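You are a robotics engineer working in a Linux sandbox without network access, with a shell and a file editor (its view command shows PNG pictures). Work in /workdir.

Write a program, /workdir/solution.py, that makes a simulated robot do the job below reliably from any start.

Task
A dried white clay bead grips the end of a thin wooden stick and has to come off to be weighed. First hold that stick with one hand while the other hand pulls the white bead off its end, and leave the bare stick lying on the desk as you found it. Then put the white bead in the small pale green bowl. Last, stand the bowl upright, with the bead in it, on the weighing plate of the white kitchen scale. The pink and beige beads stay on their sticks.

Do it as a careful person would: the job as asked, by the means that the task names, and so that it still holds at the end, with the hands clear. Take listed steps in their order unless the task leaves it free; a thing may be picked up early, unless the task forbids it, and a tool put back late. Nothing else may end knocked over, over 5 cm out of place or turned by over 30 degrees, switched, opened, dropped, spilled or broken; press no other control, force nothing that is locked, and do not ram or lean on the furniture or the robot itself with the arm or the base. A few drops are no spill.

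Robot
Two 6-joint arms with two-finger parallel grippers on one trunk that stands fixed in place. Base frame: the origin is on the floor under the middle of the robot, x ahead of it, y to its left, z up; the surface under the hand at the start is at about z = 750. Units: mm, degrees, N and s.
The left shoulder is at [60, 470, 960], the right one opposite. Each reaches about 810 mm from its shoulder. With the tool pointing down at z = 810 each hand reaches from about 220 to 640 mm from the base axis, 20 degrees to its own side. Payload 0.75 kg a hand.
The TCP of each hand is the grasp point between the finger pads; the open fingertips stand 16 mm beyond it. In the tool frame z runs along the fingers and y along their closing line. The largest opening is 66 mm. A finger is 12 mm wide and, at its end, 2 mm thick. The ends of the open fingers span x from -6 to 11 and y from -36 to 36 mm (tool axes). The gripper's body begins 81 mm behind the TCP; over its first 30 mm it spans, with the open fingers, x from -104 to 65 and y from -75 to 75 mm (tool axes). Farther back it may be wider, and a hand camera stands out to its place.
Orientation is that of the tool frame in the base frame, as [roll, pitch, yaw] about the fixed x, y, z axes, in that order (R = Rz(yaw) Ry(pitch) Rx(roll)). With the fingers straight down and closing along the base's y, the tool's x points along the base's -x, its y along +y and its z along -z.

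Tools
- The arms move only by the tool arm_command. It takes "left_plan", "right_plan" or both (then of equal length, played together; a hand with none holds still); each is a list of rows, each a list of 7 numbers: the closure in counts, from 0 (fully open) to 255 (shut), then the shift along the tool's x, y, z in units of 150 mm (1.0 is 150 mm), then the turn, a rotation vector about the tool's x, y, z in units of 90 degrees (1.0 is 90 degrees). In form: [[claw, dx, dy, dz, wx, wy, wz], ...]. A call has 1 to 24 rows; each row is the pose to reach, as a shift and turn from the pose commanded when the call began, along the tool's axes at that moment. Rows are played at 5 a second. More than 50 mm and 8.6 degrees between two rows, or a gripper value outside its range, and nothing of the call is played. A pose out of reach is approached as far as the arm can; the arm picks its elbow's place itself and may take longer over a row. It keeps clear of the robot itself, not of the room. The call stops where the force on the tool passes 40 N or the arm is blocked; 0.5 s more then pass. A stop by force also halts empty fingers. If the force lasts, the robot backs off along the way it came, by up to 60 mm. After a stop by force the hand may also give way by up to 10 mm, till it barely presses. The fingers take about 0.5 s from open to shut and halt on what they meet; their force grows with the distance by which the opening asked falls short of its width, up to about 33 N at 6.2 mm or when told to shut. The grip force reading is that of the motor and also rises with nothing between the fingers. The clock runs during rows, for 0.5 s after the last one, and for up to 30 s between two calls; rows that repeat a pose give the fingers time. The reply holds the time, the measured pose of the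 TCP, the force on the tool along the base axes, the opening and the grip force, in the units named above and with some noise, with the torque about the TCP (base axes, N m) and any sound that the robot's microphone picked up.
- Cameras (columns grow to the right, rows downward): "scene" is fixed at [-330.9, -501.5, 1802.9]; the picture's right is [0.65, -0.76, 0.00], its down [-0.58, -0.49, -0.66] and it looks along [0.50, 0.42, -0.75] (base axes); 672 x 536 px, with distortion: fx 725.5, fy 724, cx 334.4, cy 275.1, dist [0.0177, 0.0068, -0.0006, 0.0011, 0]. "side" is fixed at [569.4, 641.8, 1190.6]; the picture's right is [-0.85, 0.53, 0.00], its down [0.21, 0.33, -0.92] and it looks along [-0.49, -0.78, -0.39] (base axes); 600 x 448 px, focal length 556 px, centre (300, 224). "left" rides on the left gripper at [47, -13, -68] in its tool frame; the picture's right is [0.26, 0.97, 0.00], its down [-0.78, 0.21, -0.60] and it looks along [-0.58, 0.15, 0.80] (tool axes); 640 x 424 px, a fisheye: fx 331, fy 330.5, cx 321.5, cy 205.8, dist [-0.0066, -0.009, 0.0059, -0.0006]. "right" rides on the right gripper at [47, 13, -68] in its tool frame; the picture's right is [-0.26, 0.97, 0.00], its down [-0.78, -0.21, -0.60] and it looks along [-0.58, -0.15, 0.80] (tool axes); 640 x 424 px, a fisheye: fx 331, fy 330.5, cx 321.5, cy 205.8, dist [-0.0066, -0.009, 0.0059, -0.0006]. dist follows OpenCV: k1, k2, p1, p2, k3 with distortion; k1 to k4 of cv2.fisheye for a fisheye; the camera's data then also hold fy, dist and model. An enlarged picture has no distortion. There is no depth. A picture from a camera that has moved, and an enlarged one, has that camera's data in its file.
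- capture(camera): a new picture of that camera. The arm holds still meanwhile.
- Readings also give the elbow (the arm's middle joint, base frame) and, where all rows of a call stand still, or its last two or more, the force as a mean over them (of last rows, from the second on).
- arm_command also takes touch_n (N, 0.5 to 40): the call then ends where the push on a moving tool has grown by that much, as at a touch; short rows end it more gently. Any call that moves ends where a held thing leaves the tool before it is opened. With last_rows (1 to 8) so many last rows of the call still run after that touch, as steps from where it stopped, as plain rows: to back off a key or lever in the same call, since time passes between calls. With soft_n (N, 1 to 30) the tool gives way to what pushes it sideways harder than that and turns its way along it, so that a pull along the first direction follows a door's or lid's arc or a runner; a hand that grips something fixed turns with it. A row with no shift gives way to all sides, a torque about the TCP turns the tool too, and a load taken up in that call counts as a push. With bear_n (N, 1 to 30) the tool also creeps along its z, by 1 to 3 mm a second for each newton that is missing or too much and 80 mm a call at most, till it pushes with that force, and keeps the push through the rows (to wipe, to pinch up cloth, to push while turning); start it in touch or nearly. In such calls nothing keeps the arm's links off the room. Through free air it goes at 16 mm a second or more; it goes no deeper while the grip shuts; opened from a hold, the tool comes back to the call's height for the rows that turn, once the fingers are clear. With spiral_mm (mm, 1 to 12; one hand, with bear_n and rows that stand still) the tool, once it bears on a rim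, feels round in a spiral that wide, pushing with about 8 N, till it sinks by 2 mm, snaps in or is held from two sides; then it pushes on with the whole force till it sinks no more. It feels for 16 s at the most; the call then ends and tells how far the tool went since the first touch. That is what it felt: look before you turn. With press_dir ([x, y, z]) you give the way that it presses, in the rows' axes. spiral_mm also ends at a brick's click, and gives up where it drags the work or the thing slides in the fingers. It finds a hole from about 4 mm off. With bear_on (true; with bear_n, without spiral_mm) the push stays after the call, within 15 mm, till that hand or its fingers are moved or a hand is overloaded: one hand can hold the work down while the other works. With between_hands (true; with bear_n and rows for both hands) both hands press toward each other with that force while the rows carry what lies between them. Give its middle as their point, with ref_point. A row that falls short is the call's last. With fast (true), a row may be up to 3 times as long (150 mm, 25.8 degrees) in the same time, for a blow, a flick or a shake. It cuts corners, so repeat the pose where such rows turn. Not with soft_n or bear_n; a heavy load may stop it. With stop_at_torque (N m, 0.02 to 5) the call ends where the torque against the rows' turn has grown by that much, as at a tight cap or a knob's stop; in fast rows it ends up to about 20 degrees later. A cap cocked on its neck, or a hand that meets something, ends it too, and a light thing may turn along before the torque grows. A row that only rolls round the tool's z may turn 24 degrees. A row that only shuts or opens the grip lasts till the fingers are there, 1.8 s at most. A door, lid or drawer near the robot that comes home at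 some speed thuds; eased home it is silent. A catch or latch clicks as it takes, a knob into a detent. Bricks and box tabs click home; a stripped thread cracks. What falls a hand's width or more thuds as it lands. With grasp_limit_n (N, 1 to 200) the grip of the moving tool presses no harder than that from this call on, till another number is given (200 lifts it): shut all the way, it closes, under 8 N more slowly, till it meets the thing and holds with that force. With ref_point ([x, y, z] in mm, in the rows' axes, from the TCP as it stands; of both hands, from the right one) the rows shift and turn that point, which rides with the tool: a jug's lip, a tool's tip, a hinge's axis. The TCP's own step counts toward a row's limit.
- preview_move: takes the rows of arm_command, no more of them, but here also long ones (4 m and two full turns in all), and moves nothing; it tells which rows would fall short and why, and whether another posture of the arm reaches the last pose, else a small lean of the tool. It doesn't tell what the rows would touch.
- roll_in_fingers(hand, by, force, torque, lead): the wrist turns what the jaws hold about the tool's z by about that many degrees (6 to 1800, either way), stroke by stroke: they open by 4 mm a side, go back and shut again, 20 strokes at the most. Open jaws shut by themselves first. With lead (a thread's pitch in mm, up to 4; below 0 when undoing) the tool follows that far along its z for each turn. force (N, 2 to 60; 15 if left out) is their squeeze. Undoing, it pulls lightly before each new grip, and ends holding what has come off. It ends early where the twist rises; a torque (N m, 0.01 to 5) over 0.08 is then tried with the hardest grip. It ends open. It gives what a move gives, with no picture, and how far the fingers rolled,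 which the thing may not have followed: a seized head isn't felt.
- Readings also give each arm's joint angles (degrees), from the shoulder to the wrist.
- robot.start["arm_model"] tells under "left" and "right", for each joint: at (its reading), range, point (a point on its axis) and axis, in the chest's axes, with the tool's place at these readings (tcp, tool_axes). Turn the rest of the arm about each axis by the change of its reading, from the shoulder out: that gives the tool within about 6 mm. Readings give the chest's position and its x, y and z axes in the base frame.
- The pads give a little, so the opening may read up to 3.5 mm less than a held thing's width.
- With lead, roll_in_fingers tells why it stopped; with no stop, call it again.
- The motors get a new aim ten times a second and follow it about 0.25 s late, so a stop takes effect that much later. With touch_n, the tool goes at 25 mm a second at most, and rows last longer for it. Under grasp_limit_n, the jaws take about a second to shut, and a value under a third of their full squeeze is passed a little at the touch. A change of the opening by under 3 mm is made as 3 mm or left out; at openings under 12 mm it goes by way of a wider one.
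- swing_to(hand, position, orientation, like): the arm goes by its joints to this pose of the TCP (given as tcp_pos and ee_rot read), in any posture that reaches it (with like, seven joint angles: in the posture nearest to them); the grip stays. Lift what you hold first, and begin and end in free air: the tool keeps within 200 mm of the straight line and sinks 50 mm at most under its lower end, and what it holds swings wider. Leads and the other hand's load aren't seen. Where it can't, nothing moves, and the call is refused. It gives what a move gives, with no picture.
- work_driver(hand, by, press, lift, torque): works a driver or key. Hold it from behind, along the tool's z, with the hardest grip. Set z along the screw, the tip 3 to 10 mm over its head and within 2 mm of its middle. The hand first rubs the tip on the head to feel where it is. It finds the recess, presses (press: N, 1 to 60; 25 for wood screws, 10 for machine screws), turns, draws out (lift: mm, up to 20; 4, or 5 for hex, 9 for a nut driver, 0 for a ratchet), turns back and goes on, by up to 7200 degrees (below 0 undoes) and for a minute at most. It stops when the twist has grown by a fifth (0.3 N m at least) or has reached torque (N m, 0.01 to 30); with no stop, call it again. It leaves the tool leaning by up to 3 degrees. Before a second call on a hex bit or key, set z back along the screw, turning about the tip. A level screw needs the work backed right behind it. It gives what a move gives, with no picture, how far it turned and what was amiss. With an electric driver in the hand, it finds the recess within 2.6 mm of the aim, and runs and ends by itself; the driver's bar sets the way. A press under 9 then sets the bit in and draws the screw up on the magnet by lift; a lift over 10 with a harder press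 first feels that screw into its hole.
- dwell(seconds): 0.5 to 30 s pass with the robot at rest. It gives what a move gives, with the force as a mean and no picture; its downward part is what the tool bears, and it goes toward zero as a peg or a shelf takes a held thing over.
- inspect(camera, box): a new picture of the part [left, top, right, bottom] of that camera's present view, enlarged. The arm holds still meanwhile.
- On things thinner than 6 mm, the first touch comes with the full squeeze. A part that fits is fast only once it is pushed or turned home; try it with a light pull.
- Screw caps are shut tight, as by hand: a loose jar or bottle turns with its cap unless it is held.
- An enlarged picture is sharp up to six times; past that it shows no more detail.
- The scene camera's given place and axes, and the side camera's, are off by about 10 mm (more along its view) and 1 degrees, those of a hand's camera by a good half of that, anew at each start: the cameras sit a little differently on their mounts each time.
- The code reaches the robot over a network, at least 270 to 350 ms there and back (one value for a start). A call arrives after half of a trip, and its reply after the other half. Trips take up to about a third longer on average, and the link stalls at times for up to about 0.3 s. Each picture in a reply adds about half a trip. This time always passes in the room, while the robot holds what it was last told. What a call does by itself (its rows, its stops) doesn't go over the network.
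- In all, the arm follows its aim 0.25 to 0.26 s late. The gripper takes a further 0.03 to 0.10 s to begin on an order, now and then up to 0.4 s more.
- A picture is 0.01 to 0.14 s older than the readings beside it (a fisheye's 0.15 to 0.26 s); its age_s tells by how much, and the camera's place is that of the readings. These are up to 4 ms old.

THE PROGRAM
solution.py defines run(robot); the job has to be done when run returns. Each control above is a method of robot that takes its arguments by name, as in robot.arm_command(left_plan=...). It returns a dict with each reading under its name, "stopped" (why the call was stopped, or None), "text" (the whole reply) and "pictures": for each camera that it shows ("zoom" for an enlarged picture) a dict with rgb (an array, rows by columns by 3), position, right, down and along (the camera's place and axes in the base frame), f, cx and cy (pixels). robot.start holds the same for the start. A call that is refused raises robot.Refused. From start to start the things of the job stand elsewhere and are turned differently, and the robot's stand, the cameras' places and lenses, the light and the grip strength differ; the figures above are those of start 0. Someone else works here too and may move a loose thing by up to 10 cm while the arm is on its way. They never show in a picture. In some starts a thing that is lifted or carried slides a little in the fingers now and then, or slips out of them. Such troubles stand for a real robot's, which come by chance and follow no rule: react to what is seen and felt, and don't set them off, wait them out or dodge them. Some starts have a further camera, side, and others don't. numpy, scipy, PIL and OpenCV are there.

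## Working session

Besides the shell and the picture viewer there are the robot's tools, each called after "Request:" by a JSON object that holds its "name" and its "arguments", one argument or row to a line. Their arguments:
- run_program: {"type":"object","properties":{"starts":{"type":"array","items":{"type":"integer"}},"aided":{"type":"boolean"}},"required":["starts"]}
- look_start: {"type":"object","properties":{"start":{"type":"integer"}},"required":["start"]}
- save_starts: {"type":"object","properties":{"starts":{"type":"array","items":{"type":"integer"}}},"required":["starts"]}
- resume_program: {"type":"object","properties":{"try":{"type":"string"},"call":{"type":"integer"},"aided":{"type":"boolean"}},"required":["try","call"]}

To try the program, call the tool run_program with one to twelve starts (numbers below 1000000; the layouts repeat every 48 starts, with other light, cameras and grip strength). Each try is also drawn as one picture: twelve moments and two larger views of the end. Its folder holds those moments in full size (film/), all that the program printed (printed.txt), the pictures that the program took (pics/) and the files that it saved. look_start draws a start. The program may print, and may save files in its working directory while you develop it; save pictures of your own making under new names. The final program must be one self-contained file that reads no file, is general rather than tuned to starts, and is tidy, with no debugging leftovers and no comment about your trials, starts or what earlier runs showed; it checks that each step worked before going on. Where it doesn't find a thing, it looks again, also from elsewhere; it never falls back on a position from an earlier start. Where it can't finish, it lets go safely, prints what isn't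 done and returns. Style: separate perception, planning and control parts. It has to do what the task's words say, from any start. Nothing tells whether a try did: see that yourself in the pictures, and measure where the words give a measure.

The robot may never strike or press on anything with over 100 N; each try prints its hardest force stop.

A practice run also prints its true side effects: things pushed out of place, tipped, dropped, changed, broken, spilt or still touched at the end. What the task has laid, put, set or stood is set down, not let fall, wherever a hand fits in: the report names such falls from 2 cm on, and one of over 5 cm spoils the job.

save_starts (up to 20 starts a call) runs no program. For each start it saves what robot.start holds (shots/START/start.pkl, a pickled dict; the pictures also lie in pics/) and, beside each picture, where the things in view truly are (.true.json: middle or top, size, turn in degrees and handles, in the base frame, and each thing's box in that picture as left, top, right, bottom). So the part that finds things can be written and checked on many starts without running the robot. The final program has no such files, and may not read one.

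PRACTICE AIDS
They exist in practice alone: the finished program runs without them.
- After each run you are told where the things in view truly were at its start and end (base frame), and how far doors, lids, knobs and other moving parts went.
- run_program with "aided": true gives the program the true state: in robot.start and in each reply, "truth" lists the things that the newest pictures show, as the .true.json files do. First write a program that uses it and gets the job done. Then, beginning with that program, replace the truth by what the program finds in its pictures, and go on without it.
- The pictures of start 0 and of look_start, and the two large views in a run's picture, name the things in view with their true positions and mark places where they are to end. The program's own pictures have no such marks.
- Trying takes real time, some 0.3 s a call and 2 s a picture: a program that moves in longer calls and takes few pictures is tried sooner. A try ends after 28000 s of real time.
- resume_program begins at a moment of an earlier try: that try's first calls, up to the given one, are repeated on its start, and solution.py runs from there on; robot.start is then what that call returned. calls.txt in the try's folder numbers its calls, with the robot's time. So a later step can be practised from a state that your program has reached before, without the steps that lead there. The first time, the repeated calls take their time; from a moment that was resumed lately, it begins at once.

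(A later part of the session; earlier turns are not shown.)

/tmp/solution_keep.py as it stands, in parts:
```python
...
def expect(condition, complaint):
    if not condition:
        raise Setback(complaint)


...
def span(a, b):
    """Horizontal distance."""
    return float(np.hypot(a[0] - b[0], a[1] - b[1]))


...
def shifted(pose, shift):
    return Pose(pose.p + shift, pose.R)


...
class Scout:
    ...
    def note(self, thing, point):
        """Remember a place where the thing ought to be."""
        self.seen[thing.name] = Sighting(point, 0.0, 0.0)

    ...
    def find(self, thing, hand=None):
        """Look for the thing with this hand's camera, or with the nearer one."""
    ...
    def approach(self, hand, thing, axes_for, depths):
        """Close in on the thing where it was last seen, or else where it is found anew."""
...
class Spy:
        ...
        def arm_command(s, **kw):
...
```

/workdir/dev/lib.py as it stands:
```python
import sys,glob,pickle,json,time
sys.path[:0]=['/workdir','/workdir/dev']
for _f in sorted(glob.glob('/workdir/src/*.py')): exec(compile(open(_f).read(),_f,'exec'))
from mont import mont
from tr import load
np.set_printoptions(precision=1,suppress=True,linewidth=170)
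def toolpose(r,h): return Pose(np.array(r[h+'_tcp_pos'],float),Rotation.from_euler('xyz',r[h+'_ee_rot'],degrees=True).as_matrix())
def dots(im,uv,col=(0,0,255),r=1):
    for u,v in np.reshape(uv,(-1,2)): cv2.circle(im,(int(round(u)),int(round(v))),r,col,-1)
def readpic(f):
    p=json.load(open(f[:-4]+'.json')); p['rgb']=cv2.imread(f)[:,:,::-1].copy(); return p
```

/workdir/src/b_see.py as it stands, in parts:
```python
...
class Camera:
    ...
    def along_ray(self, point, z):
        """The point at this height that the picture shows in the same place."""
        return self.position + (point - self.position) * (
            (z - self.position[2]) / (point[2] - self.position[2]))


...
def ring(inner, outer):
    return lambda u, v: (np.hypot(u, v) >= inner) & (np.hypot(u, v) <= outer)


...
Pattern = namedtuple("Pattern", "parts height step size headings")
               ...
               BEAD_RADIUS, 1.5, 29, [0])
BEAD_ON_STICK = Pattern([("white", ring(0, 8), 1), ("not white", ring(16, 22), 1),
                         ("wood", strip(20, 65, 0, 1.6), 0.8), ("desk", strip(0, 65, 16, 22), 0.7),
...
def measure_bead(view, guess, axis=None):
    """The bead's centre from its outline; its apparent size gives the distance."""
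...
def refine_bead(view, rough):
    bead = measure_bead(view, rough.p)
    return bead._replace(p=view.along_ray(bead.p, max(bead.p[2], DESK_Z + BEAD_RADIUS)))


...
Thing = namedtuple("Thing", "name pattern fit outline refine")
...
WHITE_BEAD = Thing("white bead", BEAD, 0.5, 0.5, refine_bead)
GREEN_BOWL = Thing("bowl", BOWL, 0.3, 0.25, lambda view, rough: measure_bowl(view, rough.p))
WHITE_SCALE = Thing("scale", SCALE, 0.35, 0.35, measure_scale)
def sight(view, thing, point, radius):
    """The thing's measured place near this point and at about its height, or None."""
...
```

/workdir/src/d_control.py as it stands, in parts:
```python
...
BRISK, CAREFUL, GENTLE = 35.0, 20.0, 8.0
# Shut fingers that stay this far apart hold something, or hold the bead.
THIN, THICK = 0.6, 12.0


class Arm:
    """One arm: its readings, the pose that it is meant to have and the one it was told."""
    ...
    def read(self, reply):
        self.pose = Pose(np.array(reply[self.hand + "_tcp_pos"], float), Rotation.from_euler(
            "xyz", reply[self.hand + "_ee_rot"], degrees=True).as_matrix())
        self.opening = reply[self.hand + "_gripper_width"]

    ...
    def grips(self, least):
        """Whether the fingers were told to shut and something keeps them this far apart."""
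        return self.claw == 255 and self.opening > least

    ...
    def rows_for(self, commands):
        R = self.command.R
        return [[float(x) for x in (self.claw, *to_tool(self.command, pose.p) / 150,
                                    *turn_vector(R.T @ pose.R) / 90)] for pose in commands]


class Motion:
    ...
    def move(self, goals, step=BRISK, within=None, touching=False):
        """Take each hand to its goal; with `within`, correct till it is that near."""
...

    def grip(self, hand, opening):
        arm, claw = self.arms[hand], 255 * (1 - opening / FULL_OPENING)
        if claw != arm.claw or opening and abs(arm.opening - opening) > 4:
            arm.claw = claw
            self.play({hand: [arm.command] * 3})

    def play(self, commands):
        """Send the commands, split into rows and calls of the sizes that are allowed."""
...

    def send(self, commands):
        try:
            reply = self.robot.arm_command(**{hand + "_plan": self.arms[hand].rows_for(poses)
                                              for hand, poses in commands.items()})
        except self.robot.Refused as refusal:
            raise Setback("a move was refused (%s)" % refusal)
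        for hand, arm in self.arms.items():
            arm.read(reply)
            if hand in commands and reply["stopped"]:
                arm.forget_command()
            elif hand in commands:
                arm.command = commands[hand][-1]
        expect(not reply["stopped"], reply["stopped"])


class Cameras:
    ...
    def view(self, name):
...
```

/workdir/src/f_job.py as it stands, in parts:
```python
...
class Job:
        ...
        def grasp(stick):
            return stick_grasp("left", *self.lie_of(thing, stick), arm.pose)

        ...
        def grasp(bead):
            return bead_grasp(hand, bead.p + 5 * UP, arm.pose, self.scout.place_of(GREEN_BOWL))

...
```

```bash
cd /workdir; cat src/f_job.py
```

```text
# ======================================================================================
# The job
# ======================================================================================

MOST_SETBACKS = 10
PLATE_Z = DESK_Z + SCALE_HEIGHT
# A stick on the desk: the point under its middle, and the way that its pointed end lies.
Lie = namedtuple("Lie", "middle heading")
# The hands' poses when both had hold, and the direction in which the bead comes off.
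Pull = namedtuple("Pull", "left right axis")
# The bowl in a hand: the rim's centre in the tool frame; the hand's axes, the rim's height
# and the point under the bowl when it was taken; the point that it is over now.
Hold = namedtuple("Hold", "hand seat R height origin spot")


class Job:
    """The steps of the job. Each starts from whatever a failed attempt has left behind."""

    def __init__(self, robot):
        self.motion = Motion(robot)
        self.arms = self.motion.arms
        self.scout = Scout(self.motion, Cameras(robot, self.arms))
        self.steps = {self.pull_bead: "pull the white bead off its stick",
                      self.return_stick: "lay the bare stick where it was",
                      self.put_bead: "put the bead in the bowl",
                      self.weigh_bowl: "stand the bowl on the scale"}
        self.done = set()
        self.stick_taken = False
        self.stick_home = self.bead_in_left = self.pull = self.hold = None

    def run(self):
        setbacks = 0
        while self.left_to_do() and setbacks < MOST_SETBACKS:
            step = self.left_to_do()[0]
            if self.attempt("put the bowl back", self.put_bowl_back) \
                    and self.attempt(self.steps[step], step):
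                self.done.add(step)
            else:
                setbacks += 1
        self.attempt("put the bowl back", self.put_bowl_back)
        for hand in self.arms:
            self.attempt("let go", self.let_go, hand)
        for hand in self.arms:
            self.attempt("take the hands away", self.scout.make_room, hand)
        for step in self.left_to_do():
            print("Not done: %s." % self.steps[step])

    def left_to_do(self):
        return [step for step in self.steps if step not in self.done]

    @staticmethod
    def attempt(purpose, action, *arguments):
        try:
            action(*arguments)
            return True
        except Setback as setback:
            print("While trying to %s: %s." % (purpose, setback))
            return False

    def let_go(self, hand):
        """Lower whatever the hand still holds till it rests, and open the fingers."""
        arm = self.arms[hand]
        if arm.grips(THIN):
            self.motion.touch_down(hand, arm.pose, arm.pose.p[2] - DESK_Z)
            self.motion.grip(hand, arm.opening + 14)
            self.motion.move({hand: backed(arm.pose, 35)}, GENTLE)

    # ---- The stick -----------------------------------------------------------------

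    def lie_of(self, thing, stick):
        if thing is THREADED_STICK:
            return Lie(stick.p + STICK_LENGTH / 2 * level(stick.heading) - BEAD_RADIUS * UP,
                       stick.heading)
        carried = level(self.stick_home.heading) + level(90.0)
        return Lie(at_height(stick.p, self.stick_home.middle[2]),
                   stick.heading + 180 * (level(stick.heading) @ carried < 0))

    def pick_stick(self, thing):
        """Take the stick, which has just been seen, by its middle with the left hand."""
        arm = self.arms["left"]

        def grasp(stick):
            return stick_grasp("left", *self.lie_of(thing, stick), arm.pose)

        self.motion.grip("left", 40)
        stick = self.scout.approach("left", thing, lambda stick: grasp(stick).R, (70.0, 42.0))
        pose = grasp(stick)
        self.motion.grip("left", 20)
        self.motion.move({"left": backed(pose, 14)}, CAREFUL, within=2)
        self.motion.touch_down("left", pose)
        self.bead_in_left = to_tool(arm.pose, stick.p)
        if not self.stick_taken:
            self.stick_home = self.lie_of(thing, stick)
        self.scout.note(STICK, self.stick_home.middle)
        self.motion.grip("left", 0)
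        expect(arm.grips(THIN), "the fingers missed the stick")
        self.stick_taken = True
        self.motion.move({"left": shifted(pose, 28 * UP)}, GENTLE)

    def lay_stick(self):
        arm = self.arms["left"]
        pose = stick_grasp("left", *self.stick_home, arm.pose)
        self.motion.move({"left": shifted(pose, 36 * UP)}, CAREFUL)
        self.motion.move({"left": shifted(pose, 12 * UP)}, CAREFUL, within=3)
        expect(arm.grips(THIN), "the stick slipped out of the fingers")
        self.motion.touch_down("left", pose)
        self.motion.grip("left", 14)
        self.motion.move({"left": shifted(pose, 25 * UP)}, GENTLE)

    def stick_is_home(self):
        lie = self.lie_of(STICK, self.scout.find(STICK, "left"))
        return (span(lie.middle, self.stick_home.middle) < 25
                and abs(wrap(lie.heading - self.stick_home.heading)) < 15)

    def return_stick(self):
        if not self.arms["left"].grips(THIN):
            if self.stick_is_home():
                return
            self.pick_stick(STICK)
        self.lay_stick()
        expect(self.stick_is_home(), "the stick does not lie as it did")

    # ---- The pull ------------------------------------------------------------------

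    def take_bead(self):
        """Offer the bead to the right hand and grip it; False if it has left the stick."""
        left, right = self.arms["left"], self.arms["right"]
        meeting = meeting_point(self.stick_home.middle)
        self.motion.grip("right", 44)
        self.motion.move({"left": holding_pose(self.bead_in_left, meeting),
                          "right": backed(pulling_pose(meeting), 130)}, within=5)
        expect(left.grips(THIN), "the stick slipped out of the fingers")
        bead = self.scout.close_in("right", WHITE_BEAD, Sighting(meeting, 0.0, 0.0),
                                   lambda bead: pulling_pose(bead.p).R, (70.0, 36.0, 22.0))
        expect(left.grips(THIN), "the stick slipped out of the fingers")
        if not bead and self.pull:
            return False
        if not bead or np.linalg.norm(bead.p - meeting) > 27:
            self.scout.make_room("left")
            self.lay_stick()
            raise Setback("the stick has slid in the fingers")
        self.motion.move({"right": pulling_pose(bead.p)}, GENTLE, within=1.5)
        self.pull = Pull(left.pose, right.pose,
                         left.pose.R @ unit(self.bead_in_left - STICK_SEAT))
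        self.motion.grip("right", 0)
        expect(right.grips(THICK), "the fingers missed the bead")
        return True

    def catch_stick(self):
        """Bring a stick that went along with the bead back between the left fingers."""
        self.motion.grip("left", 24)
        self.motion.move({"left": backed(self.pull.left, -4),
                          "right": shifted(self.pull.right, 45 * self.pull.axis)}, CAREFUL)
        self.motion.move({"right": self.pull.right}, GENTLE, within=2)
        self.motion.grip("left", 0)
        return self.arms["left"].grips(THIN)

    def draw_bead(self):
        left, right = self.arms["left"], self.arms["right"]

        def parted():
            return (right.pose.p - self.pull.right.p
                    - left.pose.p + self.pull.left.p) @ self.pull.axis > 22

        for travel in (32, 60, 90):
            if not parted():
                self.motion.move({"right": shifted(self.pull.right, travel * self.pull.axis)},
                                 GENTLE, touching=True)
        expect(parted(), "the bead sits too tight")
        self.scout.make_room("left")
        expect(right.grips(THICK) and left.grips(THIN), "a hand lost its hold in the pull")

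    def pull_bead(self):
        left, right = self.arms["left"], self.arms["right"]
        if GREEN_BOWL.name not in self.scout.seen:
            self.scout.find(GREEN_BOWL, "right")
        if right.grips(THICK):
            on_stick = left.grips(THIN) or self.catch_stick()
        else:
            if not left.grips(THIN):
                self.scout.find(THREADED_STICK, "left")
                self.pick_stick(THREADED_STICK)
            on_stick = self.take_bead()
        if on_stick:
            self.draw_bead()

    # ---- The bead ------------------------------------------------------------------

    def fetch_bead(self):
        """Pick up the loose bead; gives the hand, or None if the bead lies in the bowl."""
        bead, bowl = self.scout.find(WHITE_BEAD), self.scout.find(GREEN_BOWL)
        if span(bead.p, bowl.p) < BOWL_RADIUS - BEAD_RADIUS:
            return None
        hand = handiest(bead.p, bowl.p)
        if stretch(hand, bead.p, bowl.p) > BOWL_REACH or self.floor_under(bowl.p)[2] > DESK_Z:
            self.relay_bowl(handiest(bowl.p), bead.p)
            hand = handiest(bead.p)
        arm = self.arms[hand]

        def grasp(bead):
            return bead_grasp(hand, bead.p + 5 * UP, arm.pose, self.scout.place_of(GREEN_BOWL))

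        bead = self.scout.approach(hand, WHITE_BEAD, lambda bead: grasp(bead).R, (110.0,))
        if self.scout.look(hand, THREADED_STICK, bead.p, 10):
            self.done.clear()
            raise Setback("the bead is still on its stick")
        self.motion.grip(hand, 40)
        pose = grasp(self.scout.approach(hand, WHITE_BEAD, lambda bead: grasp(bead).R,
                                         (60.0, 36.0)))
        self.motion.move({hand: backed(pose, 20)}, CAREFUL, within=2)
        self.motion.move({hand: pose}, GENTLE)
        self.motion.grip(hand, 0)
        expect(arm.grips(THICK), "the fingers missed the bead")
        return hand

    def put_bead(self):
        hand = next((hand for hand, arm in self.arms.items() if arm.grips(THICK)), None)
        hand = hand or self.fetch_bead()
        if hand is None:
            return
        arm = self.arms[hand]

        def inside(bowl):
            depth = BOWL_HEIGHT - BOWL_FLOOR - BEAD_RADIUS - 5
            return bead_grasp(hand, bowl.p - depth * bowl.normal, arm.pose)

        bowl = self.scout.approach(hand, GREEN_BOWL, lambda bowl: inside(bowl).R, (32.0,))
        pose = inside(bowl)
        self.motion.move({hand: shifted(pose, 30 * UP)}, CAREFUL, within=3)
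        self.motion.move({hand: pose}, GENTLE)
        latest = measure_bowl(self.scout.cameras.view(hand), bowl.p)
        expect(latest.score > 0.15 and span(latest.p, bowl.p) < 14, "the bowl was moved")
        self.motion.grip(hand, 30)
        self.motion.move({hand: shifted(pose, 45 * UP)}, CAREFUL)
        self.check_bowl(hand)

    # ---- The bowl ------------------------------------------------------------------

    def check_bowl(self, hand=None):
        """Look down at the bowl; if the bead is not in it, that step has to be done again."""
        bowl = self.scout.find(GREEN_BOWL, hand)
        middle = bowl.p - (BOWL_HEIGHT - BOWL_FLOOR - BEAD_RADIUS) * UP
        self.scout.note(WHITE_BEAD, middle)
        if not sight(self.scout.view, WHITE_BEAD, middle, 22):
            self.done.discard(self.put_bead)
            raise Setback("the bead is not in the bowl")
        return bowl

    def floor_under(self, point):
        scale = self.scout.seen.get(WHITE_SCALE.name)
        return at_height(point, PLATE_Z if scale and off_scale(scale, point) < 0 else DESK_Z)

    def pick_bowl(self, hand):
        """Pinch the bowl's wall and lift it a little."""
        arm = self.arms[hand]
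        bowl = self.scout.approach(hand, GREEN_BOWL,
                                   lambda bowl: rim_grasp(hand, bowl, arm.pose).R, (110.0, 55.0))
        self.motion.grip(hand, 22)
        self.motion.move({hand: backed(rim_grasp(hand, bowl, arm.pose), 32)}, CAREFUL, within=2.5)
        latest = self.scout.look(hand, GREEN_BOWL, bowl.p, 40)
        expect(latest and span(latest.p, bowl.p) < 7, "the bowl was moved")
        self.motion.move({hand: rim_grasp(hand, latest, arm.pose)}, GENTLE, within=2)
        seat, floor = to_tool(arm.pose, latest.p), self.floor_under(latest.p)
        self.hold = Hold(hand, seat, arm.pose.R, latest.p[2] - floor[2], floor, floor)
        self.motion.grip(hand, 0)
        expect(arm.grips(THIN), "the fingers missed the bowl")
        self.hover_bowl(floor)
        expect(np.linalg.norm(self.hold.seat - seat) < 10, "the bowl has slid in the fingers")

    def standing_pose(self):
        """The pose in which the held bowl stands on the point that it is over."""
        hand, seat, R, height, _, spot = self.hold
        return bowl_placing(hand, R, seat, spot + height * UP, self.arms[hand].pose)

    def hover_bowl(self, spot):
        """Bring the bowl just above this point, and see how it sits in the fingers there."""
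        hand, arm = self.hold.hand, self.arms[self.hold.hand]
        self.hold = self.hold._replace(spot=spot)
        self.motion.move({hand: shifted(self.standing_pose(), CARRY_GAP * UP)}, CAREFUL, within=4)
        expect(arm.grips(THIN), "the bowl slipped out of the fingers")
        held = measure_bowl(self.scout.cameras.view(hand), to_base(arm.pose, self.hold.seat))
        seat = to_tool(arm.pose, held.p)
        # The bowl can slide along the pads, but not across them.
        if held.score > 0.25 and abs(seat[1] - self.hold.seat[1]) < 6:
            self.hold = self.hold._replace(seat=seat)

    def carry_bowl(self, spot):
        """Carry the bowl to above this point, low for as long as possible."""
        start = self.hold.spot
        if spot[2] > start[2]:
            share = max(0.0, 1 - 170 / span(start, spot))
            near = at_height(start + share * (spot - start), start[2])
            if share:
                self.hover_bowl(near)
            self.hover_bowl(at_height(near, spot[2]))
        self.hover_bowl(spot)

    def set_bowl_down(self):
        hand, arm = self.hold.hand, self.arms[self.hold.hand]
        self.motion.touch_down(hand, self.standing_pose())
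        self.scout.note(GREEN_BOWL, to_base(arm.pose, self.hold.seat))
        self.motion.grip(hand, 18)
        self.hold = None
        self.motion.move({hand: backed(arm.pose, 45)}, GENTLE)

    def put_bowl_back(self):
        """After a setback: stand a bowl that is still held where it was, or note where it fell."""
        if not self.hold:
            return
        arm = self.arms[self.hold.hand]
        if arm.grips(THIN):
            self.carry_bowl(self.hold.origin)
            self.set_bowl_down()
        else:
            rim = to_base(arm.pose, self.hold.seat)
            self.scout.note(GREEN_BOWL, self.floor_under(rim) + BOWL_HEIGHT * UP)
            self.hold = None

    def relay_bowl(self, hand, *obstacles):
        """Stand the bowl on bare desk where both hands reach it."""
        middle, heading = self.stick_home
        spots = relay_spots(self.scout.place_of(GREEN_BOWL),
                            [*obstacles, *(middle + u * level(heading) for u in (-40, 0, 40))])
        expect(spots, "there is no place to hand the bowl over")
        self.scout.overlook(hand, spots[0])
        view = self.scout.cameras.view(hand)
        bare = [min(bare_desk(view, spot, BOWL_RADIUS + 8), 0.9) for spot in spots]
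        expect(max(bare) > 0.6, "the desk has no room for the bowl")
        self.pick_bowl(hand)
        self.carry_bowl(spots[int(np.argmax(bare))])
        self.set_bowl_down()

    def weigh_bowl(self):
        if stretch("left", self.check_bowl().p) > BOWL_REACH:
            self.relay_bowl("right")
            self.check_bowl("right")
        scale = self.scout.find_scale()
        self.pick_bowl("left")
        self.carry_bowl(at_height(scale.p, PLATE_Z))
        expect(self.scout.scale_stayed(), "the scale was moved")
        self.set_bowl_down()
        bowl = self.check_bowl("left")
        self.scout.view.hide(bowl_hull(bowl.p))
        plate = sight(self.scout.view, WHITE_SCALE, scale.p, 60)
        expect(plate, "the scale is not where it was")
        expect(span(bowl.p, plate.p) < 22 and angle_between(bowl.normal, UP) < 12,
               "the bowl does not stand on the plate's middle")


def run(robot):
    Job(robot).run()
```

View /workdir/start0/pics/000_scene.png

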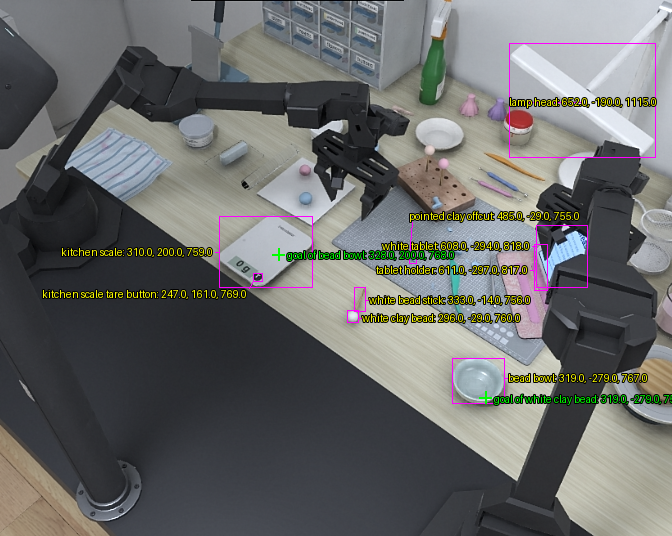

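```bash
cd /workdir; cat dev/debug.py dev/mkfault.py dev/scan.py dev/calls.py dev/mkreplay.py; ls runs | tail -30; ls shots | head -60 | tr '\n' ' '; cat shots/0/pics/000_scene.true.json 2>/dev/null | head -c 3000
```

```text
# ---- debugging only ----
import pickle, sys, traceback, builtins
np.set_printoptions(precision=1, suppress=True, linewidth=200)
LOG = []
_F = [None]
def log(*a):
    if _F[0] is None: _F[0] = open('log.txt', 'w')
    builtins.print(*a, file=_F[0], flush=True)
def print(*a):
    log('!!', *a); builtins.print('[%d]' % SPY[0].n, *a)
class Spy:
    def __init__(s, robot):
        s.r = robot; s.start = robot.start; s.Refused = robot.Refused; s.n = 0; s.last = robot.start; SPY[0] = s
    def __getattr__(s, name):
        def call(**kw):
            r = getattr(s.r, name)(**kw); s.n += 1
            if 'left_tcp_pos' in r: s.last = r
            LOG.append((s.n, name, kw, {k: v for k, v in r.items() if k != 'pictures'}))
            if r.get('stopped'): log('   STOP', s.n, r['stopped'], [r[h + '_force'] for h in SHOULDERS])
            return r
        return call
SPY = [None]
_move = Motion.move
def show(m, hands, tag):
    L = SPY[0].last
    for h in hands:
        a = m.arms[h]
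        log(f"  {SPY[0].n:3d} {tag} t={L['t']:.0f} {h[0]}", a.pose.p, 'e', a.pose.p - a.aim.p, 'F', L[h + '_force'], 'w', a.opening, 'q', joints_of(h, a.pose).round().astype(int))
def move(s, goals, *a, **kw):
    _move(s, goals, *a, **kw); show(s, goals, 'mv')
Motion.move = move
_grip = Motion.grip
def grip(s, hand, *a, **kw):
    _grip(s, hand, *a, **kw); log(f"  {SPY[0].n:3d} grip", hand, a, 'w', s.arms[hand].opening, 'g', SPY[0].last[hand + '_grasp_force'])
Motion.grip = grip
def sight(view, thing, point, radius):
    r = search(view, thing.pattern, around(point, radius), point[2]); g = thing.refine(view, r)
    ok = r.score >= thing.fit and g.score >= thing.outline and abs(g.p[2] - r.p[2]) < 15 + 0.13 * np.linalg.norm(r.p - view.position)
    log(f"  {SPY[0].n:3d} {'see' if ok else 'MISS'} {thing.name}", g.p, 'h %.1f fit %.2f out %.2f' % (g.heading, r.score, g.score), g.normal[:2] * 57, '' if ok else r.p)
    return g if ok else None
def _wrap(name):
    f = globals()[name]
    def w(*a):
        g = f(*a)
        if sys._getframe(1).f_code.co_name in ('hover_bowl', 'put_bead', 'weigh_bowl'): log(f"  {SPY[0].n:3d} {name}", g.p, 'd', g.p - (a[1].p if hasattr(a[1], 'p') else a[1]), 'out %.2f' % g.score, g.normal[:2] * 57)
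        return g
    globals()[name] = w
_wrap('measure_bowl')
_vac = vacated
def vacated(*a):
    r = _vac(*a); log('  vacated %.3f' % r); return r
def _trace(cls, name):
    f = getattr(cls, name)
    def w(s, *a):
        log('>>', name, *[getattr(x, 'name', x) for x in a]); return f(s, *a)
    setattr(cls, name, w)
for _n in 'pull_bead return_stick put_bead weigh_bowl take_bead draw_bead catch_stick fetch_bead relay_bowl pick_bowl carry_bowl set_bowl_down lay_stick'.split(): _trace(Job, _n)
_run = run
def run(robot):
    pickle.dump({k: v for k, v in robot.start.items() if k != 'pictures'}, open('start.pkl', 'wb'))
    try: _run(Spy(robot))
    finally: pickle.dump(LOG, open('log.pkl', 'wb'))
"""mkfault.py start:fault ... -> /tmp/fault.py"""
import sys,pickle
T={}
for a in sys.argv[1:]:
    i,f=a.split(':'); s=pickle.load(open('/workdir/shots/%s/start.pkl'%i,'rb'))
    T[f]=[float(x) for x in list(s['left_tcp_pos'])+list(s['right_tcp_pos'])]
open('/tmp/fault.py','w').write('FAULTS = %r\n'%T+'''
# fault name: hand, function on the stack, which call of that function, share of the rows, rows open, opening
KINDS = {
 'stick_lift': ('left', 'take_bead', 1, 0.2, 5, 14),
 'stick_meet': ('left', 'take_bead', 1, 0.8, 5, 14),
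 'stick_pull': ('left', 'draw_bead', 0, 0.0, 9, 12),
 'bead_pull': ('right', 'draw_bead', 0, 0.0, 9, 32),
 'bead_off': ('right', 'draw_bead', 1, 0.1, 4, 32),
 'bead_wait': ('right', 'draw_bead', 1, 0.7, 4, 32),
 'bead_way': ('right', 'put_bead', 0, 0.3, 4, 32),
 'bare_way': ('left', 'lay_stick', 0, 0.3, 5, 14),
 'bowl_relay': ('right', 'carry_bowl', 0, 0.3, 5, 16),
 'bowl_way': ('left', 'carry_bowl', 0, 0.5, 5, 16),
 'bowl_edge': ('left', 'carry_bowl', 2, 0.35, 5, 16),
 'bowl_over': ('left', 'carry_bowl', 2, 0.75, 5, 16),
 'bowl_blip': ('left', 'carry_bowl', 0, 0.5, 1, 12),
}
_run2 = run
def run(robot):
    here = np.r_[robot.start['left_tcp_pos'], robot.start['right_tcp_pos']]
    name = min(FAULTS, key=lambda f: np.linalg.norm(here - FAULTS[f]))
    hand, where, nth, share, count, opening = KINDS[name.rstrip('0123456789')]
    class Faulty:
        start, Refused, seen = robot.start, robot.Refused, 0
        def __getattr__(s, n): return getattr(robot, n)
        def arm_command(s, **kw):
            if hand + '_plan' in kw and where in [f.name for f in traceback.extract_stack()] and kw[hand + '_plan'][0][0] == 255 and len(kw[hand + '_plan']) > 2 and np.abs(np.array(kw[hand + '_plan'])[:, 1:]).max() > 0.02 or where == 'draw_bead' and hand == 'left' and where in [f.name for f in traceback.extract_stack()]:
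                s.seen += 1
                if s.seen == nth + 1 - (where == 'take_bead'):
                    print('FAULT', name)
                    n = len(next(iter(kw.values())))
                    kw = {k: [list(r) for r in v] for k, v in kw.items()}
                    rows = kw.setdefault(hand + '_plan', [[255, 0, 0, 0, 0, 0, 0] for _ in range(n)])
                    for r in rows[int(share * n):int(share * n) + count]: r[0] = 255 * (1 - opening / 66)
                    extra = min(4, 24 - n)
                    for v in kw.values(): v += [list(v[-1]) for _ in range(extra)]
                    for r in rows[len(rows) - max(extra, 1):]: r[0] = 255
            return robot.arm_command(**kw)
    _run2(Faulty())
''')
import sys,glob,pickle,re
import numpy as np
for run in sorted(glob.glob(sys.argv[1])):
    L=pickle.load(open(run+'/log.pkl','rb')); claw={'left':0,'right':0}; prev={}; out=[]
    for n,name,kw,r in L:
        if name!='arm_command': continue
        for h in claw:
            was=claw[h]
            if h+'_plan' in kw: claw[h]=round(kw[h+'_plan'][-1][0])
            w,g=r[h+'_gripper_width'],r[h+'_grasp_force']
            if was==255 and claw[h]==255 and (abs(w-prev[h])>0.9 or g<12): out.append(f'{n}{h[0]}: {prev[h]}->{w} g{g}')
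            prev[h]=w
    txt=open(run+'/log.txt').read()
    d=[(m[0],np.array(m[1].split(),float)) for m in re.findall(r'(\d+) measure_bowl \[.*?\] d \[(.*?)\]',txt)]
    out+=[f'{n} seat {x}' for n,x in d if np.linalg.norm(x)>5]
    b=re.findall(r'see bowl \[(.*?)\]',txt)[-1]; s=re.findall(r'see scale \[(.*?)\]',txt)
    print(run[5:],'; '.join(out),'| miss',len(re.findall('MISS',txt)),'| final off',(np.array(b.split(),float)-np.array(s[-1].split(),float)).round(), 'scale',s[0],'/',s[-1])
"""calls.py RUN cols scale n n n [map] -> /tmp/m.png"""
exec(open('/workdir/dev/replay.py').read())
run,cols,sc=sys.argv[1],int(sys.argv[2]),float(sys.argv[3]); ns=[int(a) for a in sys.argv[4:] if a.isdigit()]; maps=[a for a in sys.argv[4:] if not a.isdigit()]
ims=[]
for n,cam,f,v,pic,arms in replay(run):
    if n in ns:
        im=cv2.imread(f); cv2.putText(im,str(n),(5,25),0,0.8,(0,0,255),2); ims.append(im)
        for k in maps: ims.append(cv2.cvtColor((v.maps[k]*v.lit*255).astype(np.uint8),cv2.COLOR_GRAY2BGR))
    if n>max(ns): break
cv2.imwrite('/tmp/m.png',mont(ims,cols,sc))
"""mkreplay.py RUN first last hand limit -> solution.py that repeats those calls"""
import sys,pickle
run,a,b,hand,limit=sys.argv[1],int(sys.argv[2]),int(sys.argv[3]),sys.argv[4],float(sys.argv[5])
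L=pickle.load(open(run+'/log.pkl','rb'))
calls=[(name,kw) for n,name,kw,r in L if a<=n<=b]
open('/workdir/solution.py','w').write(f'''
CALLS={calls!r}
def run(robot):
    for i,(name,kw) in enumerate(CALLS):
        if i==0 and {limit}: kw['grasp_limit_n']={limit}
        r=getattr(robot,name)(**kw)
        if name=='arm_command': print({a}+i,r['t'],r['{hand}_tcp_pos'],r['{hand}_gripper_width'],r['{hand}_grasp_force'],[l for l in r['text'].split('\\n') if 'heard' in l])
    robot.capture(camera='{hand}')
''')
009_start9
010_start1
010_start12
010_start2
010_start39
010_start6
010_start7
010_start8
010_start9
011_start13
011_start14
011_start16
011_start17
011_start18
011_start19
011_start20
011_start21
011_start22
011_start23
011_start24
011_start25
012_start26
012_start27
012_start28
012_start29
012_start30
012_start31
013_start30
014_start30
015_start17
0 1 10 11 12 13 14 15 16 17 18 19 2 20 21 22 23 24 25 26 27 28 29 3 30 31 32 33 34 35 36 37 38 39 4 40 41 42 43 44 45 46 47 5 6 7 8 9 {"time_s": 0.0, "things": [{"name": "white bead stick", "centre": [333.0, -14.0, 756.0], "size": [4.0, 4.0, 79.0], "yaw": -90.0, "tilt": 84, "foot_top_z": [749.0, 762.0], "box": [354, 287, 365, 311]}, {"name": "white clay bead", "centre": [296.0, -29.0, 760.0], "size": [21.0, 21.0, 23.0], "yaw": -90.0, "tilt": 84, "foot_top_z": [746.0, 774.0], "box": [347, 310, 358, 322]}, {"name": "bead bowl", "top": [319.0, -279.0, 757.0], "size": [41.0, 41.0], "yaw": 56.0}, {"name": "bead bowl", "centre": [319.0, -279.0, 767.0], "size": [84.0, 82.0, 33.0], "yaw": 56.0, "tilt": 0, "foot_top_z": [750.0, 783.0], "box": [452, 358, 504, 403]}, {"name": "kitchen scale pan", "top": [328.0, 200.0, 768.0], "size": [96.0, 80.0], "yaw": -90.0}, {"name": "tablet next key", "centre": [557.0, -368.0, 852.0], "handles":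 [[556.0, -367.0, 853.0]], "moves": "slides", "axis": [0.58, -0.61, -0.54], "now": -0.0, "shut_open": [0.0, 1.0]}, {"name": "tablet back key", "centre": [545.0, -356.0, 827.0], "handles": [[545.0, -355.0, 828.0]], "moves": "slides", "axis": [0.58, -0.61, -0.54], "now": -0.0, "shut_open": [0.0, 1.0]}, {"name": "tablet power key", "centre": [527.0, -337.0, 787.0], "handles": [[527.0, -336.0, 787.0]], "moves": "slides", "axis": [0.58, -0.61, -0.54], "now": -0.0, "shut_open": [0.0, 1.0]}, {"name": "white tablet", "centre": [608.0, -294.0, 818.0], "size": [200.0, 135.0, 7.0], "yaw": -136.0, "tilt": 57, "foot_top_z": [760.0, 877.0], "box": [536, 225, 587, 287]}, {"name": "tablet holder", "centre": [611.0, -297.0, 817.0], "moves": "turns", "axis": [-0.72, -0.69, 0.0], "pivot": [620.0, -306.0, 832.0], "now": 0.1, "shut_open": [0.0, -45.0], "box": [534, 244, 547, 290]}, {"name": "pointed clay offcut", "centre": [485.0, -29.0, 755.0], "corners": [[491.0, -28.0, 754.0], [485.0, -21.0, 756.0], [481.0, -30.0, 755.0], [483.0, -35.0, 755.0]], "top_z": 758.0, "box": [409, 256, 416, 263]}, {"name": "kitchen scale tare button", "centre": [247.0, 161.0, 769.0], "handles": [[247.0, 161.0, 771.0]], "moves": "slides", "axis": [0.0, 0.0, -1.0], "now": -0.0, "shut_open": [0.0, 2.0], "box": [253, 273, 262, 281]}, {"name": "tablet case stand", "centre": [624.0, -311.0, 794.0], "moves": "turns", "axis": [-0.72, -0.69, 0.0], "pivot": [628.0, -315.0, 756.0], "now": 0.0, "shut_open": [0.0, -40.0]}, {"name": "clay trimming", "centre": [455.0, -94.0, 754.0], "size": [10.0, 14.0, 1.0], "yaw": -90.0, "tilt": 0, "foot_top_z": [753.0, 754.0]}, {"name": "kitchen scale", "centre": [310.0, 200.0, 759.0], "size": [120.0, 160.0, 18.0], "yaw": -90.0, "tilt": 0, "foot_top_z": [750.0, 768.0], "box": [219, 216, 312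, 287]}, {"name": "lamp head", "centre": [652.0, -190.0, 1115.0], "handles": [[653.0, -287.0, 1089.0]], "moves": "turns", "axis": [1.0, 0.0, 0.0], "pivot": [653.0, -190.0, 1115.0], "now": 15.0, "shut_open": [0.0, 30.0], "box": [509, 43, 655, 157]}]}
```

```bash
cd /workdir; cat runs/014_start30/printed.txt; echo; cat runs/015_start17/printed.txt; echo; grep -n "bead" runs/012_start31/log.txt | tail -40; cat runs/012_start31/printed.txt; cat dev/replay.py
```

```text
91 155.0 [373.2, -223.8, 779.2] 5.0 6.9 []
92 156.5 [372.7, -225.4, 795.4] 5.0 6.7 []
93 157.7 [374.6, -224.1, 799.2] 5.0 7.0 []
95 160.9 [333.9, -110.8, 800.6] 5.0 6.4 []
97 163.1 [334.2, -107.5, 781.2] 5.0 5.9 []
98 164.2 [334.1, -107.5, 781.3] 5.0 6.6 []
99 165.6 [334.5, -107.0, 782.7] 18.0 0.0 []

101 175.5 [268.6, -82.2, 791.5] 4.1 6.6 []
102 177.0 [267.2, -76.8, 796.7] 4.1 6.5 []
103 179.4 [269.0, -82.9, 811.8] 0.0 16.4 []
105 182.9 [287.3, 55.6, 800.3] 0.0 16.4 []
106 184.3 [287.8, 58.7, 797.2] 0.0 15.7 []
108 186.4 [287.0, 59.6, 814.9] 0.0 16.1 []
110 190.3 [321.0, 222.3, 821.2] 0.0 16.2 []
111 191.7 [321.7, 224.9, 819.0] 0.0 16.8 []
114 194.7 [322.9, 224.4, 800.6] 0.0 16.4 []
115 196.1 [322.6, 224.7, 797.3] 0.0 16.8 []
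116 197.2 [322.4, 224.8, 797.3] 0.0 16.1 []
117 198.9 [322.7, 224.7, 797.5] 18.0 0.0 []

31:   30 see white bead [328.9  10.  805.5] h 0.0 fit 0.91 out 0.88 [0. 0.] 
34:>> draw_bead
48:>> put_bead
50:!! FAULT bead_way
64:   59 see white bead [ 269.3 -166.8  760.5] h 0.0 fit 0.68 out 1.00 [0. 0.] 
69:   61 see white bead [ 267.2 -167.9  760.5] h 0.0 fit 0.59 out 1.00 [0. 0.] 
97:   85 MISS white bead [313.1 -93.1 760.5] h 0.0 fit 0.56 out 0.33 [0. 0.] [310.7 -90.6 762. ]
98:!! While trying to stand the bowl on the scale: the bead is not in the bowl.
99:>> put_bead
100:>> fetch_bead
103:   87 see white bead [308.8 -88.6 760.5] h 0.0 fit 0.66 out 0.81 [0. 0.] 
111:   91 MISS white bead [311.9 -92.1 760.5] h 0.0 fit 0.57 out 0.44 [0. 0.] [308.3 -89.9 762. ]
112:!! While trying to stand the bowl on the scale: the bead is not in the bowl.
113:>> put_bead
114:>> fetch_bead
117:   93 see white bead [308.3 -89.1 760.5] h 0.0 fit 0.67 out 0.86 [0. 0.] 
125:   97 MISS white bead [308.  -85.9 760.5] h 0.0 fit 0.57 out 0.36 [0. 0.] [308.4 -89.8 762.2]
126:!! While trying to stand the bowl on the scale: the bead is not in the bowl.
127:>> put_bead
128:>> fetch_bead
131:   99 see white bead [308.3 -88.5 760.5] h 0.0 fit 0.68 out 0.88 [0. 0.] 
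139:  103 MISS white bead [307.9 -86.6 760.5] h 0.0 fit 0.61 out 0.39 [0. 0.] [308.4 -89.9 762. ]
140:!! While trying to stand the bowl on the scale: the bead is not in the bowl.
141:>> put_bead
142:>> fetch_bead
145:  105 see white bead [308.6 -91.8 760.5] h 0.0 fit 0.63 out 0.50 [0. 0.] 
153:  109 see white bead [309.6 -89.7 760.5] h 0.0 fit 0.70 out 1.00 [0. 0.] 
192:  153 MISS white bead [347.8 263.3 775.4] h 0.0 fit 0.52 out 0.28 [0. 0.] [345.7 258.  783. ]
193:!! While trying to stand the bowl on the scale: the bead is not in the bowl.
194:>> put_bead
195:>> fetch_bead
198:  155 MISS white bead [404.5 367.1 783. ] h 0.0 fit 0.67 out 0.43 [0. 0.] [403.7 371.5 778.5]
202:  159 see white bead [ 304.5 -231.3  760.5] h 0.0 fit 0.91 out 1.00 [0. 0.] 
232:  186 see white bead [ 304.6 -228.6  760.5] h 0.0 fit 0.91 out 1.00 [0. 0.] 
233:  187 MISS stick with the white bead [ 304.7 -226.2  751.6] h 356.0 fit 0.18 out 0.00 [0. 0.] [ 305.1 -226.6  760.5]
236:  190 see white bead [ 305.2 -224.8  760.5] h 0.0 fit 0.91 out 1.00 [0. 0.] 
238:  192 see white bead [ 305.8 -223.6  761.2] h 0.0 fit 0.90 out 0.68 [0. 0.] 
256:  209 see white bead [284.   92.5 760.5] h 0.0 fit 0.76 out 0.89 [0. 0.] 
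262:  213 see white bead [274.4 114.1 763.2] h 0.0 fit 0.70 out 0.92 [0. 0.] 
295:  244 see white bead [327.1 261.2 777.5] h 0.0 fit 0.73 out 0.92 [0. 0.] 
[45] FAULT bead_way
[85] While trying to stand the bowl on the scale: the bead is not in the bowl.
[91] While trying to stand the bowl on the scale: the bead is not in the bowl.
[97] While trying to stand the bowl on the scale: the bead is not in the bowl.
[103] While trying to stand the bowl on the scale: the bead is not in the bowl.
[153] While trying to stand the bowl on the scale: the bead is not in the bowl.
exec(open('/workdir/dev/lib.py').read())
cv2.setNumThreads(1)
def replay(run):
    """yields (call number, camera, picture file, view-maker)"""
    L=pickle.load(open(run+'/log.pkl','rb'))
    files=[f for f in sorted(glob.glob(run+'/pics/*.png')) if not f.split('/')[-1].startswith('000')]
    start=dict(pickle.load(open('/workdir/shots/%d/start.pkl'%(int(run.split('start')[1])%48),'rb')))
    import os
    if os.path.exists(run+'/start.pkl'): start=pickle.load(open(run+'/start.pkl','rb'))
    start['pictures']={f.split('_')[-1][:-4]:readpic(f) for f in glob.glob(run+'/pics/000*.png')}
    class R:
        def capture(s,camera): return {'pictures':{camera:s.pic}}
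    r=R(); r.start=start
    arms={h:Arm(h,start) for h in SHOULDERS}; cams=Cameras(r,arms); k=0
    for n,name,kw,rep in L:
        if name=='arm_command':
            for h,a in arms.items():
                a.read(rep)
                if h+'_plan' in kw: a.claw=round(kw[h+'_plan'][-1][0])
        elif name=='capture':
            r.pic=readpic(files[k]); assert files[k].endswith(kw['camera']+'.png')
            yield n,kw['camera'],files[k],cams.view(kw['camera']),r.pic,arms
            k+=1
def truth(i):
    return load(i%48)[1]
```

```bash
cd /workdir; python3 - <<'E'
import re
def sub(f,a,b,n=1):
    s=open(f).read(); assert s.count(a)>=1,(f,a); open(f,'w').write(s.replace(a,b) if n==0 else s.replace(a,b,n))
B='src/b_see.py'; D='src/d_control.py'; F='src/f_job.py'
sub(B,'''BEAD_ON_STICK = Pattern(''','''BEAD_ON_DESK = Pattern([("white", ring(0, 8), 1), ("not white", ring(16, 22), 1),
                        ("desk", ring(16, 40), 0.7)], BEAD_RADIUS, 1.5, 41, [0])
BEAD_ON_STICK = Pattern(''')
sub(B,'''    bead = measure_bead(view, rough.p)
    return bead._replace(p=view.along_ray(bead.p, max(bead.p[2], DESK_Z + BEAD_RADIUS)))
''','''    """The bead cannot be under the desk: a patch that seems to lie far under it is a glint."""
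    bead = measure_bead(view, rough.p)
    centre = view.along_ray(bead.p, max(bead.p[2], DESK_Z + BEAD_RADIUS))
    size = np.linalg.norm(centre - view.position) / np.linalg.norm(bead.p - view.position)
    return bead._replace(p=centre, score=bead.score * (size > 0.82))
''')
sub(B,'''GREEN_BOWL = Thing(''','''LOOSE_BEAD = WHITE_BEAD._replace(pattern=BEAD_ON_DESK, outline=0.62)
GREEN_BOWL = Thing(''')
sub(D,'''THIN, THICK = 0.6, 12.0
''','''THIN, THICK = 0.6, 12.0
# The bowl is pinched lightly: fingers that snap shut on its wall would toss the bead out.
FIRM, LIGHT = 200.0, 6.5
''')
sub(D,'''    def grip(self, hand, opening):
        arm, claw = self.arms[hand], 255 * (1 - opening / FULL_OPENING)
        if claw != arm.claw or opening and abs(arm.opening - opening) > 4:
            arm.claw = claw
            self.play({hand: [arm.command] * 3})
''','''    def grip(self, hand, opening, force=FIRM):
        arm, claw = self.arms[hand], 255 * (1 - opening / FULL_OPENING)
        if claw != arm.claw or opening and abs(arm.opening - opening) > 4:
            arm.claw = claw
            self.send({hand: [arm.command] * 3}, grasp_limit_n=force)
''')
sub(D,'''    def send(self, commands):
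        try:
            reply = self.robot.arm_command(**{hand + "_plan": self.arms[hand].rows_for(poses)
                                              for hand, poses in commands.items()})
''','''    def send(self, commands, **options):
        plans = {hand + "_plan": self.arms[hand].rows_for(poses)
                 for hand, poses in commands.items()}
        try:
            reply = self.robot.arm_command(**plans, **options)
''')
sub(F,'''        self.motion.grip(hand, 0)
        expect(arm.grips(THIN), "the fingers missed the bowl")''','''        self.motion.grip(hand, 0, LIGHT)
        expect(arm.grips(THIN), "the fingers missed the bowl")''')
sub(F,'''        bead, bowl = self.scout.find(WHITE_BEAD), self.scout.find(GREEN_BOWL)
        if span(bead.p, bowl.p) < BOWL_RADIUS - BEAD_RADIUS:
            return None
''','''        bowl = self.scout.find(GREEN_BOWL)
        if self.holds_bead(bowl):
            return None
        bead = self.scout.find(LOOSE_BEAD)
''')
sub(F,'self.scout.approach(hand, WHITE_BEAD, lambda bead: grasp(bead).R','self.scout.approach(hand, LOOSE_BEAD, lambda bead: grasp(bead).R',0)
sub(F,'''        self.motion.move({hand: shifted(pose, 30 * UP)}, CAREFUL, within=3)
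        self.motion.move({hand: pose}, GENTLE)
''','''        self.motion.move({hand: shifted(pose, 30 * UP)}, CAREFUL, within=3)
        expect(arm.grips(THICK), "the bead slipped out of the fingers")
        self.motion.move({hand: pose}, GENTLE)
''')
sub(F,'''    def check_bowl(self, hand=None):
        """Look down at the bowl; if the bead is not in it, that step has to be done again."""
        bowl = self.scout.find(GREEN_BOWL, hand)
        middle = bowl.p - (BOWL_HEIGHT - BOWL_FLOOR - BEAD_RADIUS) * UP
        self.scout.note(WHITE_BEAD, middle)
        if not sight(self.scout.view, WHITE_BEAD, middle, 22):
''','''    def holds_bead(self, bowl):
        """Whether the view in which the bowl has just been found shows the bead in it."""
        middle = bowl.p - (BOWL_HEIGHT - BOWL_FLOOR - BEAD_RADIUS) * UP
        return bool(sight(self.scout.view, WHITE_BEAD, middle, 22))

    def check_bowl(self, hand=None):
        """Look down at the bowl; if the bead is not in it, that step has to be done again."""
        bowl = self.scout.find(GREEN_BOWL, hand)
        self.scout.note(WHITE_BEAD, bowl.p)
        if not self.holds_bead(bowl):
''')
E
./mk.sh debug; cat /tmp/t6.py; ls -la /tmp/inbowl.pkl; grep -c "" runs/012_start30/log.txt; grep -n "white bead" runs/012_start30/log.txt | head -40
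```

```text
1437 solution.py
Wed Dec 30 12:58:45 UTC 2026
exec(open('/workdir/dev/lib.py').read())
D=pickle.load(open('/tmp/inbowl.pkl','rb')); ims=[]; last=None
for r,n,pic,d,b in D:
    v=View.__new__(View); v.__dict__=d
    if last and last[0]==r and n-last[1]<7 : last=(r,n); continue
    last=(r,n)
    mid=b-15.5*UP; rough=search(v,BEAD,around(mid,22),mid[2]); g=measure_bead(v,rough.p)
    ratio=np.linalg.norm(rough.p-v.position)/np.linalg.norm(g.p-v.position)
    u=v.project(b).astype(int); P=np.pad(pic['rgb'][:,:,::-1],((70,70),(70,70),(0,0)))[u[1]:u[1]+140,u[0]:u[0]+140].copy()
    cv2.putText(P,f'{r[15:]}:{n}',(2,12),0,0.45,(0,0,255),1); cv2.putText(P,f'{rough.score:.2f} {g.score:.2f} {ratio:.2f}',(2,134),0,0.45,(255,0,0),1); ims.append(P)
print(len(ims)); cv2.imwrite('/tmp/m.png',mont(ims,11,1.0))
-rw-r--r-- 1 agent agent 1044868551 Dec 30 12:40 /tmp/inbowl.pkl
369
9:    8 see stick with the white bead [301.   35.4 749.5] h 20.4 fit 0.82 out 1.00 [0. 0.] 
12:   11 see stick with the white bead [300.6  31.5 758.4] h 20.7 fit 0.69 out 1.00 [0. 0.] 
14:   13 see stick with the white bead [300.4  30.7 758.1] h 20.7 fit 0.86 out 1.00 [0. 0.] 
25:   23 see white bead [343.4   9.5 816.2] h 0.0 fit 0.94 out 0.97 [0. 0.] 
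27:   25 see white bead [342.4   8.9 816.3] h 0.0 fit 0.94 out 1.00 [0. 0.] 
29:   27 see white bead [342.    9.1 816.7] h 0.0 fit 0.94 out 0.97 [0. 0.] 
36:!! While trying to pull the white bead off its stick: a hand lost its hold in the pull.
43:   35 MISS white bead [403.7   6.  820.1] h 0.0 fit 0.19 out 0.15 [0. 0.] [400.5   8.7 813. ]
60:   48 see white bead [ 392.1 -114.2  769.7] h 0.0 fit 0.65 out 0.76 [0. 0.] 
66:   54 see white bead [ 397.2 -144.8  764.2] h 0.0 fit 0.75 out 1.00 [0. 0.] 
68:   56 see white bead [ 396.2 -144.5  761.6] h 0.0 fit 0.77 out 1.00 [0. 0.] 
69:   57 MISS stick with the white bead [ 397.5 -143.7  756. ] h 144.0 fit 0.17 out 0.00 [0. 0.] [ 393.7 -144.   761.6]
72:   60 see white bead [ 396.3 -144.3  761. ] h 0.0 fit 0.78 out 1.00 [0. 0.] 
74:   62 see white bead [ 396.  -144.1  760.9] h 0.0 fit 0.78 out 1.00 [0. 0.] 
90:   78 see white bead [ 337.1 -205.4  772.6] h 0.0 fit 0.66 out 0.85 [0. 0.] 
95:   80 see white bead [ 337.  -205.5  772.8] h 0.0 fit 0.66 out 0.86 [0. 0.] 
122:  104 MISS white bead [308.4 -91.3 766.9] h 0.0 fit 0.53 out 0.19 [0. 0.] [312.4 -90.5 768.8]
128:  106 MISS white bead [317.6 -93.  762.8] h 0.0 fit 0.50 out 0.28 [0. 0.] [313.4 -89.5 768.8]
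131:  109 see white bead [ 645.9 -248.9  760.5] h 0.0 fit 0.65 out 0.62 [0. 0.] 
136:  113 MISS white bead [ 610.1 -322.4  760.5] h 0.0 fit 0.53 out 0.22 [0. 0.] [ 605.4 -320.9  760.5]
139:  115 see white bead [ 576.1 -140.7  760.5] h 0.0 fit 0.62 out 0.60 [0. 0.] 
141:  117 MISS white bead [ 613.7 -203.2  760.5] h 0.0 fit 0.27 out 0.18 [0. 0.] [ 616.6 -211.2  760.5]
142:!! While trying to put the bead in the bowl: the white bead went out of sight.
147:  119 MISS white bead [ 604.7 -176.3  770.2] h 0.0 fit 0.38 out 0.36 [0. 0.] [ 607.6 -172.2  760.5]
151:  123 MISS white bead [239.  232.1 795.8] h 0.0 fit 0.46 out 0.42 [0. 0.] [242.  220.5 760.5]
155:  127 MISS white bead [317.9 -90.7 760.5] h 0.0 fit 0.55 out 0.28 [0. 0.] [315.5 -87.  760.5]
158:  129 MISS white bead [ 166.9 -327.   765.2] h 0.0 fit 0.30 out 0.19 [0. 0.] [ 170.5 -324.5  760.5]
161:  131 MISS white bead [ 548.  -262.   760.5] h 0.0 fit 0.43 out 0.62 [0. 0.] [ 546.5 -261.5  760.5]
164:  133 MISS white bead [309.2 -85.7 760.5] h 0.0 fit 0.27 out 0.19 [0. 0.] [313.  -82.  760.5]
167:  135 MISS white bead [ 422.8 -259.2  771.1] h 0.0 fit 0.31 out 0.44 [0. 0.] [ 425.  -265.   760.5]
171:  138 MISS white bead [160.  -18.  760.5] h 0.0 fit 0.47 out 0.00 [0. 0.] [160.  -18.  760.5]
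174:  140 MISS white bead [ 493.7 -111.7  760.5] h 0.0 fit 0.27 out 0.24 [0. 0.] [ 498.5 -120.   760.5]
177:  142 MISS white bead [238.9 229.1 830.8] h 0.0 fit 0.46 out 0.49 [0. 0.] [242.5 221.5 760.5]
180:  144 MISS white bead [427.5 255.2 774.2] h 0.0 fit 0.37 out 0.39 [0. 0.] [428.  253.  760.5]
183:  146 MISS white bead [231.9 320.1 804.2] h 0.0 fit 0.41 out 0.47 [0. 0.] [236.5 308.  760.5]
186:  148 MISS white bead [491.8 374.3 812.2] h 0.0 fit 0.41 out 0.49 [0. 0.] [546.5 378.5 760.5]
187:!! While trying to put the bead in the bowl: the white bead is not to be seen.
193:  151 MISS white bead [ 609.1 -172.   761. ] h 0.0 fit 0.39 out 0.36 [0. 0.] [ 607.6 -167.7  760.5]
197:  155 MISS white bead [237.7 234.3 808.8] h 0.0 fit 0.46 out 0.43 [0. 0.] [242.  220.5 760.5]
200:  158 see white bead [235.8 223.2 760.5] h 0.0 fit 0.61 out 0.50 [0. 0.] 
```

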